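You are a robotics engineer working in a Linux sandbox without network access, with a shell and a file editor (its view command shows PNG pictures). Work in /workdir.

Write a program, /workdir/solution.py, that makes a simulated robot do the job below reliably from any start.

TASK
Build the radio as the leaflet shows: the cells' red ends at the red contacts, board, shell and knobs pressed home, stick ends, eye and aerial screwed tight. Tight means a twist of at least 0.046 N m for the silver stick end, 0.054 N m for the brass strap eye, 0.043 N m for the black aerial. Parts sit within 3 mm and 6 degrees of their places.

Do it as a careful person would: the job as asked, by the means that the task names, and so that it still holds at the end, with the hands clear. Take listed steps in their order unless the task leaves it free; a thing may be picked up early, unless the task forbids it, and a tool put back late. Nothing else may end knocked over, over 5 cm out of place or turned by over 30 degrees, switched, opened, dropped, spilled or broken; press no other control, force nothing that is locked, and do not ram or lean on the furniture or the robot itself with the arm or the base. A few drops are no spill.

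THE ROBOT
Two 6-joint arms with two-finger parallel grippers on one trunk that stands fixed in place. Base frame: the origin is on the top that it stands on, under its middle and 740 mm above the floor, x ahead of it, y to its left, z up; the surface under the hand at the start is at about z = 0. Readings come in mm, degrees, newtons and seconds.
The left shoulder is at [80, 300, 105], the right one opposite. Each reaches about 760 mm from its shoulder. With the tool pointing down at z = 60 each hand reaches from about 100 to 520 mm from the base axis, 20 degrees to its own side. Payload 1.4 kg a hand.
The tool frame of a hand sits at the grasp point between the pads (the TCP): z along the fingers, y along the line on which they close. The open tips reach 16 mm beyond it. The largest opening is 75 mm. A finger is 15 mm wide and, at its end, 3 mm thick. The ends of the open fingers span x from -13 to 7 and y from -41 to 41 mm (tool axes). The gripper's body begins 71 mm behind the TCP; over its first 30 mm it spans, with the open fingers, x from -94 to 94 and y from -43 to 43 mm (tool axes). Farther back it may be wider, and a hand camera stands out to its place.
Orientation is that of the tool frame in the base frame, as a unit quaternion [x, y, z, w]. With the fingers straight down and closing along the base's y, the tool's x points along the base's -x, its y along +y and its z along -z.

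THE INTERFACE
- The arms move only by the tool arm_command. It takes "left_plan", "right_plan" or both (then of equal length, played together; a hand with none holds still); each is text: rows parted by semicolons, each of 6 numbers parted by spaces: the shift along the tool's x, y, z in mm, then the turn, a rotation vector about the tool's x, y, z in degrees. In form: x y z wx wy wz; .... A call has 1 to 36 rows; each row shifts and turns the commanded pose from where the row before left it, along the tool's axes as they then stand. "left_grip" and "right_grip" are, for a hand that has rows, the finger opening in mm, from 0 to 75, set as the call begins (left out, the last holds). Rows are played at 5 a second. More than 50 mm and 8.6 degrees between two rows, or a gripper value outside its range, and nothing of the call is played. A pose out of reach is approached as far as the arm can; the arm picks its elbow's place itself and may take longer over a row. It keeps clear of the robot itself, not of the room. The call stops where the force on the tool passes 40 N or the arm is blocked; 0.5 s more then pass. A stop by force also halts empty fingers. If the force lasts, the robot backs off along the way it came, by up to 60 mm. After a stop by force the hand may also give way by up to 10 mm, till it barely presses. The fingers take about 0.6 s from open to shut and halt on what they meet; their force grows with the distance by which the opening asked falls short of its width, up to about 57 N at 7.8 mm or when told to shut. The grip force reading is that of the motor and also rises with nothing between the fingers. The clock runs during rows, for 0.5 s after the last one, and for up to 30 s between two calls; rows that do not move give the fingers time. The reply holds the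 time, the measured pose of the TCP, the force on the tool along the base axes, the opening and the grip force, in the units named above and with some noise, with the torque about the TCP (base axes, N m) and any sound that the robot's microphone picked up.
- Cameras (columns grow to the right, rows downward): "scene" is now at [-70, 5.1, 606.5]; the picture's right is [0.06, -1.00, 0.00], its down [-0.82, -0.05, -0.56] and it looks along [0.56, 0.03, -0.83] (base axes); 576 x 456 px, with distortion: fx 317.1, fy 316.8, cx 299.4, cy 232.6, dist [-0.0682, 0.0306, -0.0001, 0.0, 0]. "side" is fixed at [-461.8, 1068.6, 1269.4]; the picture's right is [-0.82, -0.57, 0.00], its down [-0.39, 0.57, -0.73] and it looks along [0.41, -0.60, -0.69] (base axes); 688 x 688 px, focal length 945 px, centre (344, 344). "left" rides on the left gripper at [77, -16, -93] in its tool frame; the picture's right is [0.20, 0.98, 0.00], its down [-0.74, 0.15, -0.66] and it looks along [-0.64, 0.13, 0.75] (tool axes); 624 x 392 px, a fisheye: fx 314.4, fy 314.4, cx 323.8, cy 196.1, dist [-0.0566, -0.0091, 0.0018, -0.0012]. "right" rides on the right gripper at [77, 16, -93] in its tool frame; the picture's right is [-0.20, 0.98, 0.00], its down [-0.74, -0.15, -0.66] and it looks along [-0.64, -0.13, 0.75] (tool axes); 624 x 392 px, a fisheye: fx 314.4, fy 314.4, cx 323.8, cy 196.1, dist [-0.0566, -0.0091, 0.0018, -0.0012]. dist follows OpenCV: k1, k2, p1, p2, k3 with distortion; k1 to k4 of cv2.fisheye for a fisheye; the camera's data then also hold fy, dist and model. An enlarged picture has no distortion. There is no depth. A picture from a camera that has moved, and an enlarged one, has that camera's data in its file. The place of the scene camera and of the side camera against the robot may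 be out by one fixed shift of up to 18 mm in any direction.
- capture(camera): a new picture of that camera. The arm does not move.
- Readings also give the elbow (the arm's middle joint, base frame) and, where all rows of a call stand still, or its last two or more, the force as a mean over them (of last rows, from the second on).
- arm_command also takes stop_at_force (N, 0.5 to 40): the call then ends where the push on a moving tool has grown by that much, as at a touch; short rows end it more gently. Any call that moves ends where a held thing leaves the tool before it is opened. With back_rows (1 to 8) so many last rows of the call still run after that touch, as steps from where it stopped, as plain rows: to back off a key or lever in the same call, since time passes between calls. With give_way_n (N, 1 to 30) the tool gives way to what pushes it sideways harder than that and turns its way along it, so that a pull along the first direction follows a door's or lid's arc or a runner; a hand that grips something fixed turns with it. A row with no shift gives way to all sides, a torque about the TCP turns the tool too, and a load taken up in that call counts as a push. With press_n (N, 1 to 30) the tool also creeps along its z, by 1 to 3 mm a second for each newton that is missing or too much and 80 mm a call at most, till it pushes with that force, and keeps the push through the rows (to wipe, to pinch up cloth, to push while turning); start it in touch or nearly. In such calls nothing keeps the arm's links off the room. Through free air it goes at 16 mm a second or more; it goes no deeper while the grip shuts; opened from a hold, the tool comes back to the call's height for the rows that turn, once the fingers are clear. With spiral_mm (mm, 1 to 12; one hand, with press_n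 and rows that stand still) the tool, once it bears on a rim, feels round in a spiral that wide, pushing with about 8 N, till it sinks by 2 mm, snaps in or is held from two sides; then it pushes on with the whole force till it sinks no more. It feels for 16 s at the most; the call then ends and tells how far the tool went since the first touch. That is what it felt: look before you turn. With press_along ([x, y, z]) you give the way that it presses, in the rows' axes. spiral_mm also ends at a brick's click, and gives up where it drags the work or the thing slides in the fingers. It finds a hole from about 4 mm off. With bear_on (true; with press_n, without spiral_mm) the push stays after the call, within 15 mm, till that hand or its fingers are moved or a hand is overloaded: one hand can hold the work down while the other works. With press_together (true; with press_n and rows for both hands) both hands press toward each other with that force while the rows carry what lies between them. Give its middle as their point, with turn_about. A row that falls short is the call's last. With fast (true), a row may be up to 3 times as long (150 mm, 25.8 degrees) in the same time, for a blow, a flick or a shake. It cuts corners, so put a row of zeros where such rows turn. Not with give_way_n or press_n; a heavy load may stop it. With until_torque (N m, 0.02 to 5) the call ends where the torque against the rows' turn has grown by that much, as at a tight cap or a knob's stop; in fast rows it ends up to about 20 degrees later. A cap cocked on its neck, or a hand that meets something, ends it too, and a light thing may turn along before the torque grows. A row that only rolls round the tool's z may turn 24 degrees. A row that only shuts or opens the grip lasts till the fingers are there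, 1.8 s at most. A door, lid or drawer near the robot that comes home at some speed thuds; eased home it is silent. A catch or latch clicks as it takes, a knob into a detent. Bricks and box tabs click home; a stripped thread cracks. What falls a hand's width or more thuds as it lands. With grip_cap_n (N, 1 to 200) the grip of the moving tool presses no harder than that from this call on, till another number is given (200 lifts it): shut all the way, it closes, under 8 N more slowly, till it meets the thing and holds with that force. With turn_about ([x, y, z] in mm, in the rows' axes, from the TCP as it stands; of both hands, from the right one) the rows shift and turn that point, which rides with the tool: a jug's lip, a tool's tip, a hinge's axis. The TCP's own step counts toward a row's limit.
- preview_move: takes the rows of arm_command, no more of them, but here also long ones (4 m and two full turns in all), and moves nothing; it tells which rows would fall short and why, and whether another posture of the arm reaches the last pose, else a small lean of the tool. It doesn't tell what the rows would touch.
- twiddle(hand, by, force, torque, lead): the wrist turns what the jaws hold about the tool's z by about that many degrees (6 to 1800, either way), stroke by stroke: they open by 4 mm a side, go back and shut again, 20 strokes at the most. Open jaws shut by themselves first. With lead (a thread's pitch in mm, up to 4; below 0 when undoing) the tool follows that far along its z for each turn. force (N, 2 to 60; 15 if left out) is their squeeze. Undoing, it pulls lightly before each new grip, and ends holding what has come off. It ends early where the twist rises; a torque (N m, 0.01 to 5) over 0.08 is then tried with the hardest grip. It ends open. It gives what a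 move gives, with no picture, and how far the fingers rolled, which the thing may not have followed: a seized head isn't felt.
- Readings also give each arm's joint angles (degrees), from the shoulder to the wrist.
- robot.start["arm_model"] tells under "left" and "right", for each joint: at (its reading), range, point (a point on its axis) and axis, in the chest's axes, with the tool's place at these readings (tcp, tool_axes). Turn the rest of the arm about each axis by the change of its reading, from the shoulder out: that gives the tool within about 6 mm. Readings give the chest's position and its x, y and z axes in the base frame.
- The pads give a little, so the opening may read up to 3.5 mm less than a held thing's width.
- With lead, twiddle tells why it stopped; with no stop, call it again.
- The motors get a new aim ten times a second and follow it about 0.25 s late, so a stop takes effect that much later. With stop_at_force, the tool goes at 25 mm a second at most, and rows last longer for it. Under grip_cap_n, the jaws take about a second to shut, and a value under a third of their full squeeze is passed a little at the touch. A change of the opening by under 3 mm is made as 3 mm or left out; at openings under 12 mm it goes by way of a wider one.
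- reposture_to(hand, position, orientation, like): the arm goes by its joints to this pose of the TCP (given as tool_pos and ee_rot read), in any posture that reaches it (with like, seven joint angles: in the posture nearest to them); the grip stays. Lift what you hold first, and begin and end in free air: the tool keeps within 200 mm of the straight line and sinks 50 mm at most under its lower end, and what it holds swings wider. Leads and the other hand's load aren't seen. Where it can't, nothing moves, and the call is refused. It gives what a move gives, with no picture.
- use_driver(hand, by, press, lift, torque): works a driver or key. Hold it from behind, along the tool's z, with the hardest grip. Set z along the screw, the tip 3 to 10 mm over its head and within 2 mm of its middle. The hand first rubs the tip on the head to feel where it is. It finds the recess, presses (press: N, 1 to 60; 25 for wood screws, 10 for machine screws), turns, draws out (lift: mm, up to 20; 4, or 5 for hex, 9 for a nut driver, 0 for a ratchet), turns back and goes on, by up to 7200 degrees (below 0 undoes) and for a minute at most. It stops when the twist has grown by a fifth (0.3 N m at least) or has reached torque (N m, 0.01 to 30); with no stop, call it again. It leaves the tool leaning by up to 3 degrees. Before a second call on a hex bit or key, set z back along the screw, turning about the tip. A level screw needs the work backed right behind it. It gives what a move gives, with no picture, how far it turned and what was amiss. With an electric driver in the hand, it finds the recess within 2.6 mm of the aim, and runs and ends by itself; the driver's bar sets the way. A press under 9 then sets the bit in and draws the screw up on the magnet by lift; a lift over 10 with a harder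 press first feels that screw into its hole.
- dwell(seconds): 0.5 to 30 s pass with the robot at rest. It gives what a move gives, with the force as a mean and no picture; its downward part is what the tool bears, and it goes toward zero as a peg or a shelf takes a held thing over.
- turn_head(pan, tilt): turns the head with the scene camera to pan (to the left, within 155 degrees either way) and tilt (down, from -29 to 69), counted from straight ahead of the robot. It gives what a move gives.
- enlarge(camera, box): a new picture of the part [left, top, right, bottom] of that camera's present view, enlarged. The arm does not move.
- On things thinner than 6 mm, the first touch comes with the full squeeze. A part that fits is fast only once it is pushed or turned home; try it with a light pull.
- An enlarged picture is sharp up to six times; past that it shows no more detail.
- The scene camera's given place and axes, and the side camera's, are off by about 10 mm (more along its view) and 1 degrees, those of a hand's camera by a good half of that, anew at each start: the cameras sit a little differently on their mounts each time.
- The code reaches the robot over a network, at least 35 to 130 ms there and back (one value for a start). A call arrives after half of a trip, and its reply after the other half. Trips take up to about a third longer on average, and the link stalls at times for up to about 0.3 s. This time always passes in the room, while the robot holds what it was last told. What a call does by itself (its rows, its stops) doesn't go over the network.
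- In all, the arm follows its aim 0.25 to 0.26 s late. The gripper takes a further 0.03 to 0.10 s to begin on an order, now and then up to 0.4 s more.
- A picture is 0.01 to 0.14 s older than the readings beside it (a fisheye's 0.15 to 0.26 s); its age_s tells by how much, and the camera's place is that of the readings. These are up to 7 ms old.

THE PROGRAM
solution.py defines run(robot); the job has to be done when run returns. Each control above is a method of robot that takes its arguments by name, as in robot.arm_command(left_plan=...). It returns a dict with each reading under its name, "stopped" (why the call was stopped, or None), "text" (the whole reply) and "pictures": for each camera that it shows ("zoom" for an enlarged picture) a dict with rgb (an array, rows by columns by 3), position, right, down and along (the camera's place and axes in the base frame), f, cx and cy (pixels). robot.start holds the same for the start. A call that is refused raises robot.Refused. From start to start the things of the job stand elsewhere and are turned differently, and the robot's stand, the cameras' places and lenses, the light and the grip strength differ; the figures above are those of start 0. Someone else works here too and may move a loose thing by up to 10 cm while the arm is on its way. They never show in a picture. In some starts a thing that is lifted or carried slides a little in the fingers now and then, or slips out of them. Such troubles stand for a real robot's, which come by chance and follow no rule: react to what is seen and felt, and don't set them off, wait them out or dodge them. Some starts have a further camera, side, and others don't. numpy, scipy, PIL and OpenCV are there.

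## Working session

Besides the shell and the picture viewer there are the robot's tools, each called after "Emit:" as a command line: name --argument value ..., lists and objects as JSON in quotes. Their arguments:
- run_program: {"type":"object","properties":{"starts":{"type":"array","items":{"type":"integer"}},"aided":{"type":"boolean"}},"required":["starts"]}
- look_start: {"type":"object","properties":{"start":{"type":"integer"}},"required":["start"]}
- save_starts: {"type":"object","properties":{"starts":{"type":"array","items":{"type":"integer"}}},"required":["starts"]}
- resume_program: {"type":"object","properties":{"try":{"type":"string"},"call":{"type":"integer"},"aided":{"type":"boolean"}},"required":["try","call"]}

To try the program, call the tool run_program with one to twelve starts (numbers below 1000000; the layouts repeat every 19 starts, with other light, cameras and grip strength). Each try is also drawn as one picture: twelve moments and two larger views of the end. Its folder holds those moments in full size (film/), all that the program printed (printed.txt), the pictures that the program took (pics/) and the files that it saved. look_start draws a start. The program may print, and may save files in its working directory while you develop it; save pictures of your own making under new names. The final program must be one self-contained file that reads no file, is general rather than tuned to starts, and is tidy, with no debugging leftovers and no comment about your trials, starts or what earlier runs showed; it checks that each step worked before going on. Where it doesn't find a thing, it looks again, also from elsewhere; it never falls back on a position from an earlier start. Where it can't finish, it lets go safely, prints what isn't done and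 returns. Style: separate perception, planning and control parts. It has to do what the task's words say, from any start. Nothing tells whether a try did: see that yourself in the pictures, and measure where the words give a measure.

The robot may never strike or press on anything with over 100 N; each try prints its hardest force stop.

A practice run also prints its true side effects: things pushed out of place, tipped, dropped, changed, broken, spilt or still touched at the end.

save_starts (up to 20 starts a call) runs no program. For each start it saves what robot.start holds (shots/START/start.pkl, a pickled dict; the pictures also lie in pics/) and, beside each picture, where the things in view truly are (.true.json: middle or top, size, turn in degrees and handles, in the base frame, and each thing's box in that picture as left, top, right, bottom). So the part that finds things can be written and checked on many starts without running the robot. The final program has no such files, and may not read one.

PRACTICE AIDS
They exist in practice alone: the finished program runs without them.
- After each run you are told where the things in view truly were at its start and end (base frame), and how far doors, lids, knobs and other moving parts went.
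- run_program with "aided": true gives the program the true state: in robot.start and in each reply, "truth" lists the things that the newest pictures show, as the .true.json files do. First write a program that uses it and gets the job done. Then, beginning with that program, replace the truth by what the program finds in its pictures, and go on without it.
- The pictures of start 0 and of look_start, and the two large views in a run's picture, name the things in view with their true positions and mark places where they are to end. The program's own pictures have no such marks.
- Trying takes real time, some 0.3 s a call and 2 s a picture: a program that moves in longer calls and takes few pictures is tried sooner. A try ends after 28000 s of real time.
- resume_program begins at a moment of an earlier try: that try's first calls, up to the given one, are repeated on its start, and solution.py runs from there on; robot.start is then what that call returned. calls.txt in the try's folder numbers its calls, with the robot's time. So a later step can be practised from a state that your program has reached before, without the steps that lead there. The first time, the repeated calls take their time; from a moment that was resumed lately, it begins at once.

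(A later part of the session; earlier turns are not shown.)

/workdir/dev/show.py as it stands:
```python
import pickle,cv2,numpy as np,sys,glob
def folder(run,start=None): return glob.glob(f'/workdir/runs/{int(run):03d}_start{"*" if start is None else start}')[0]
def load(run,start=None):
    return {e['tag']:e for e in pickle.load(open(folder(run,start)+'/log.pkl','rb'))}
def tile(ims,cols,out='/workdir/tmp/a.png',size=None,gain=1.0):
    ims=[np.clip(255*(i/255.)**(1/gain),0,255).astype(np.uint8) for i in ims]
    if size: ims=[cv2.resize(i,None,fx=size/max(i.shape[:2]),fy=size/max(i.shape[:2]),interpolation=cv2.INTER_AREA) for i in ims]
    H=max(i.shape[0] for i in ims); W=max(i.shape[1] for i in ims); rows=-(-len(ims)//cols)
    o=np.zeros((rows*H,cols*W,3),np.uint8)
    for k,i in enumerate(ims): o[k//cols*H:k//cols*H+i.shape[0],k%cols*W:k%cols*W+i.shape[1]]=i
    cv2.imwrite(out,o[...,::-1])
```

```bash
cd /workdir; cat tmp/v1.py | head -60; ls runs/010* runs/024*; cat dev/lib.py | sed -n 60,113p
```

```text
exec(open('/workdir/dev/lib.py').read())
import pickle,kin
o=pickle.load(open('runs/010_start4/prev.pkl','rb'))
T=np.array([a[0] for a in o]); q=np.array([a[1] for a in o]); bad=np.array(['short' in a[2] for a in o]); A=ARMS[0]
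print(abs(A.backward(T)-q).max(), abs(A.forward(q)-T).max())
k=kin.Kin('right'); qq=q[5]; print(abs(ARMS[1].forward(qq)-k.fk(qq)).max(), ARMS[1].backward(k.fk(qq))-qq)
def seg(P,a,b):
    d=b-a; t=np.clip(((P-a[:,None])*d[:,None]).sum(-1)/(d*d).sum(-1)[:,None],0,1); return norm(P-a[:,None]-t[...,None]*d[:,None])
(sh,el,wr,pa),_,_=A.chain(q)
G={'tip':[(7,41,16),(7,-41,16),(-8,41,16),(-8,-41,16)],'back':[(-94,y,z) for y in(-43,0,43) for z in(-65,-100)],'front':[(7,y,-62) for y in(-65,65)],'cam':[(94,y,z) for y in (-28,-4) for z in(-80,-105)],'palm':[(-44,0,-166),(-44,0,-120)]}
n=len(q); one=np.ones((n,1))
F={}
for g,pts in G.items():
    P=np.einsum('nij,kj->nki',T[:,:3,:3],np.array(pts,float))+T[:,None,:3,3]
    F[g]=np.c_[seg(P,one*A.base,one*(A.base+[0,0,105])).min(1),seg(P,sh,el).min(1),seg(P,one*[0,0,0],one*[0,0,90]).min(1),seg(P,one*[0,0,90],one*[-70,0,600]).min(1)]
F['wrist']=np.c_[seg(wr[:,None],one*A.base,one*(A.base+[0,0,105])),seg(wr[:,None],sh,el),seg(wr[:,None],one*[0,0,0],one*[0,0,90]),seg(wr[:,None],one*[0,0,90],one*[-70,0,600])]
ex=np.zeros(n,bool)
for g,f in F.items():
    m=f[~bad].min(0); e=(f<m).any(1); print(g,'min over ok',m,'explains',(f<m).sum(0)); ex|=e
print(bad.sum(),'unexplained',(bad&~ex).sum())
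for i in np.flatnonzero(bad&~ex)[:40]: print(T[i,:3,3].round(),q[i].round(),{g:f[i].round().astype(int).tolist() for g,f in F.items() if g in('back','cam','palm')},o[i][2][35:45],o[i][2].split('short by')[1][:24])
print('-----')
from scipy.optimize import minimize
def model(p):
    S=np.array(p[:12]).reshape(3,4); C=np.einsum('nij,kj->nki',T[:,:3,:3],S[:,:3])+T[:,None,:3,3]; r=S[:,3]
    C=np.concatenate([C,pa[:,None],wr[:,None]],1); r=np.r_[r,p[12],p[13]]
    d=[seg(C,one*A.base,one*(A.base+[0,0,p[14]]))-r-p[15],seg(C,sh,el)-r-40,seg(C,one*[0,0,0],one*[0,0,p[16]])-r-p[17],seg(C,one*[0,0,90],one*[p[18],0,600])-r-p[19]]
    return np.array(d)
def loss(p):
    d=model(p); d=-3*np.log(np.exp(-d/3).sum((0,2))); return np.logaddexp(0,np.where(bad,d,-d)/3).sum()+(((p-p0)/40)**2).sum()
p0=np.array([0,0,-10,30, -44,0,-85,60, 30,0,-80,40, 45,45, 105,45,60,50,-70,20.])
r=minimize(loss,p0,method='BFGS'); p=r.x; print(r.fun,p); d=model(p).min((0,2)); print('wrong',((d<0)!=bad).sum(),np.sort(d[bad])[-12:],np.sort(d[~bad])[:12])
D=model(p); print(np.array([[(D[i,bad,k]==d[bad]).sum() for k in range(5)] for i in range(4)]))
runs/010_start4:
calls.txt
film
film.png
pics
prev.pkl
printed.txt
solution.py

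runs/024_start4:
calls.txt
film
film.png
pics
prev.pkl
printed.txt
solution.py
    k=size/2/r; im=np.clip(255*(pic.rgb/255.)**(1/gain),0,255).astype(np.uint8)
    out=cv2.warpAffine(im,np.array([[k,0,size/2-k*c[0]],[0,k,size/2-k*c[1]]]),(size,size),flags=cv2.INTER_CUBIC)
    for j,(sh,T) in enumerate(items):
        o=Outline(pic,sh,T,hiders,limit=9000)
        for p in (o.pixels-c)*k+size/2: cv2.circle(out,tuple(np.round(p*16).astype(int)),7,[(255,0,255),(0,255,255),(255,255,0)][j%3],-1,cv2.LINE_AA,4)
    return out
def label(im,text):
    for i,t in enumerate(text.split('\n')): cv2.putText(im,t,(2,12+13*i),0,.42,(0,0,0),3); cv2.putText(im,t,(2,12+13*i),0,.42,(255,255,0))
    return im

import pickle
def kept(path):
    d=pickle.load(open(path,'rb')); rgb=cv2.imdecode(d['jpg'],1); pic=Picture(dict(rgb=rgb,f=d['f'],cx=d['centre'][0],cy=d['centre'][1]),d['T']); pic.tool=d['tool']; pic.read=d['read']; d['pic']=pic
    return d
def bench_of(d):
    b=Bench([Arm('left'),Arm('right')],d['radio'])
    for p,(n,T,s) in zip(b.parts,d['parts']): p.T,p.seat=T,s
    return b
def kept_hand(f):
    d=kept(f); side=0 if norm(d['tool'][:3,3]-Arm('left').forward(d['read'])[:3,3])<40 else 1
    d['pic'].hiders=[(finger_shape(round(2*d['widths'][side])/2),d['tool'],-.4)]; d['bench']=bench_of(d); return d
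def scene_log(run,s):
    from show import folder
    f=folder(run,s); L=pickle.load(open(f+'/log.pkl','rb')); d=pickle.load(open(sorted(glob.glob(f+'/state/*.pkl'))[0],'rb'))
    v=d['values']; arms=[Arm('left',v[:24].reshape(4,6)),Arm('right',v[24:48].reshape(4,6))]; b=Bench(arms,d['radio']); b.leaflet=(LEAFLET_STAND,d['leaflet'])
    for p,x in zip(b.parts,d['parts']): p.T,p.seat,p.sure=x
    pics=[]
    for e in L['pics'][L['n']:]:
        p=Picture(dict(rgb=cv2.imdecode(e['jpg'],1),f=e['f'],cx=e['centre'][0],cy=e['centre'][1]),e['T'],[(a.shape(q),np.eye(4),0.) for a,q in zip(arms,e['q'])]); p.point,p.radius=e['point'],e['radius']; pics.append(p)
    return b,pics
def state_bench(path):
    d=pickle.load(open(path,'rb')); v=d['values']; arms=[Arm('left',v[:24].reshape(4,6)),Arm('right',v[24:48].reshape(4,6))]; b=Bench(arms,d['radio']); b.leaflet=(LEAFLET_STAND,d['leaflet'])
    for p,x in zip(b.parts,d['parts']): p.T,p.seat,p.sure,p.fast,p.turned=x[:5]
    return b,d
def run_pic(run,n,cam,hiders=()):
    import json
    j=json.load(open(f'/workdir/runs/{run}/pics/{n:03d}_zoom.json')); j['rgb']=cv2.imread(f'/workdir/runs/{run}/pics/{n:03d}_zoom.png')[...,::-1].copy()
    return Picture(j,cam,list(hiders))
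def survey_pics(run):
    """the bench after the first survey of a run, and that survey's pictures"""
    import json
    b,d=state_bench(sorted(glob.glob(f'/workdir/runs/{run}/state/*.pkl'))[0]); ns=sorted(int(f.split('/')[-1].split('_')[0]) for f in glob.glob(f'/workdir/runs/{run}/pics/*_zoom.json'))
    sc=[json.load(open(f'/workdir/runs/{run}/pics/{n:03d}_zoom.json'))['position'][2]>520 for n in ns[:140]]; runs_=[list(g) for k,g in itertools.groupby(zip(ns,sc),key=lambda x:x[1]) if k]
    qs=[np.array([-20,-35,95,45,90,100.]),np.array([0,-35,95,45,90,100.])]
    return b,d,[run_pic(run,n,d['cam'],[(a.shape(q),np.eye(4),0.) for a,q in zip(b.arms,qs)]) for n,_ in runs_[1]]
def fail_case(name):
    exec(open('/workdir/dev/truth.py').read(),globals())
    d=pickle.load(open(f'/workdir/tmp/fail/{name}.pkl','rb')); b=real_bench(d['L'])
    for p,(T,s) in zip(b.parts,d['parts']): p.T,p.seat=T,s
    part=b.parts[d['k']]; return b,part,b.seat_pose(part.kind,d['i'])
def map_image(b,part,half=170,size=300):
    h=b.heights().heights; c=apply(part.T,part.kind.middle); im=cv2.applyColorMap(np.clip(h*2.5,0,255).astype(np.uint8),cv2.COLORMAP_TURBO)[...,::-1].copy()
    o=(c[:2]-HeightMap.ORIGIN).astype(int); a=(apply(part.T,part.kind.middle+30*Z)[:2]-HeightMap.ORIGIN).astype(int); cv2.line(im,tuple(o[::-1].tolist()),tuple(a[::-1].tolist()),(255,255,255),2)
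    im=cv2.getRectSubPix(im,(2*half,2*half),(float(o[1]),float(o[0])))[::-1,::-1]; return cv2.resize(im,(size,size))
```

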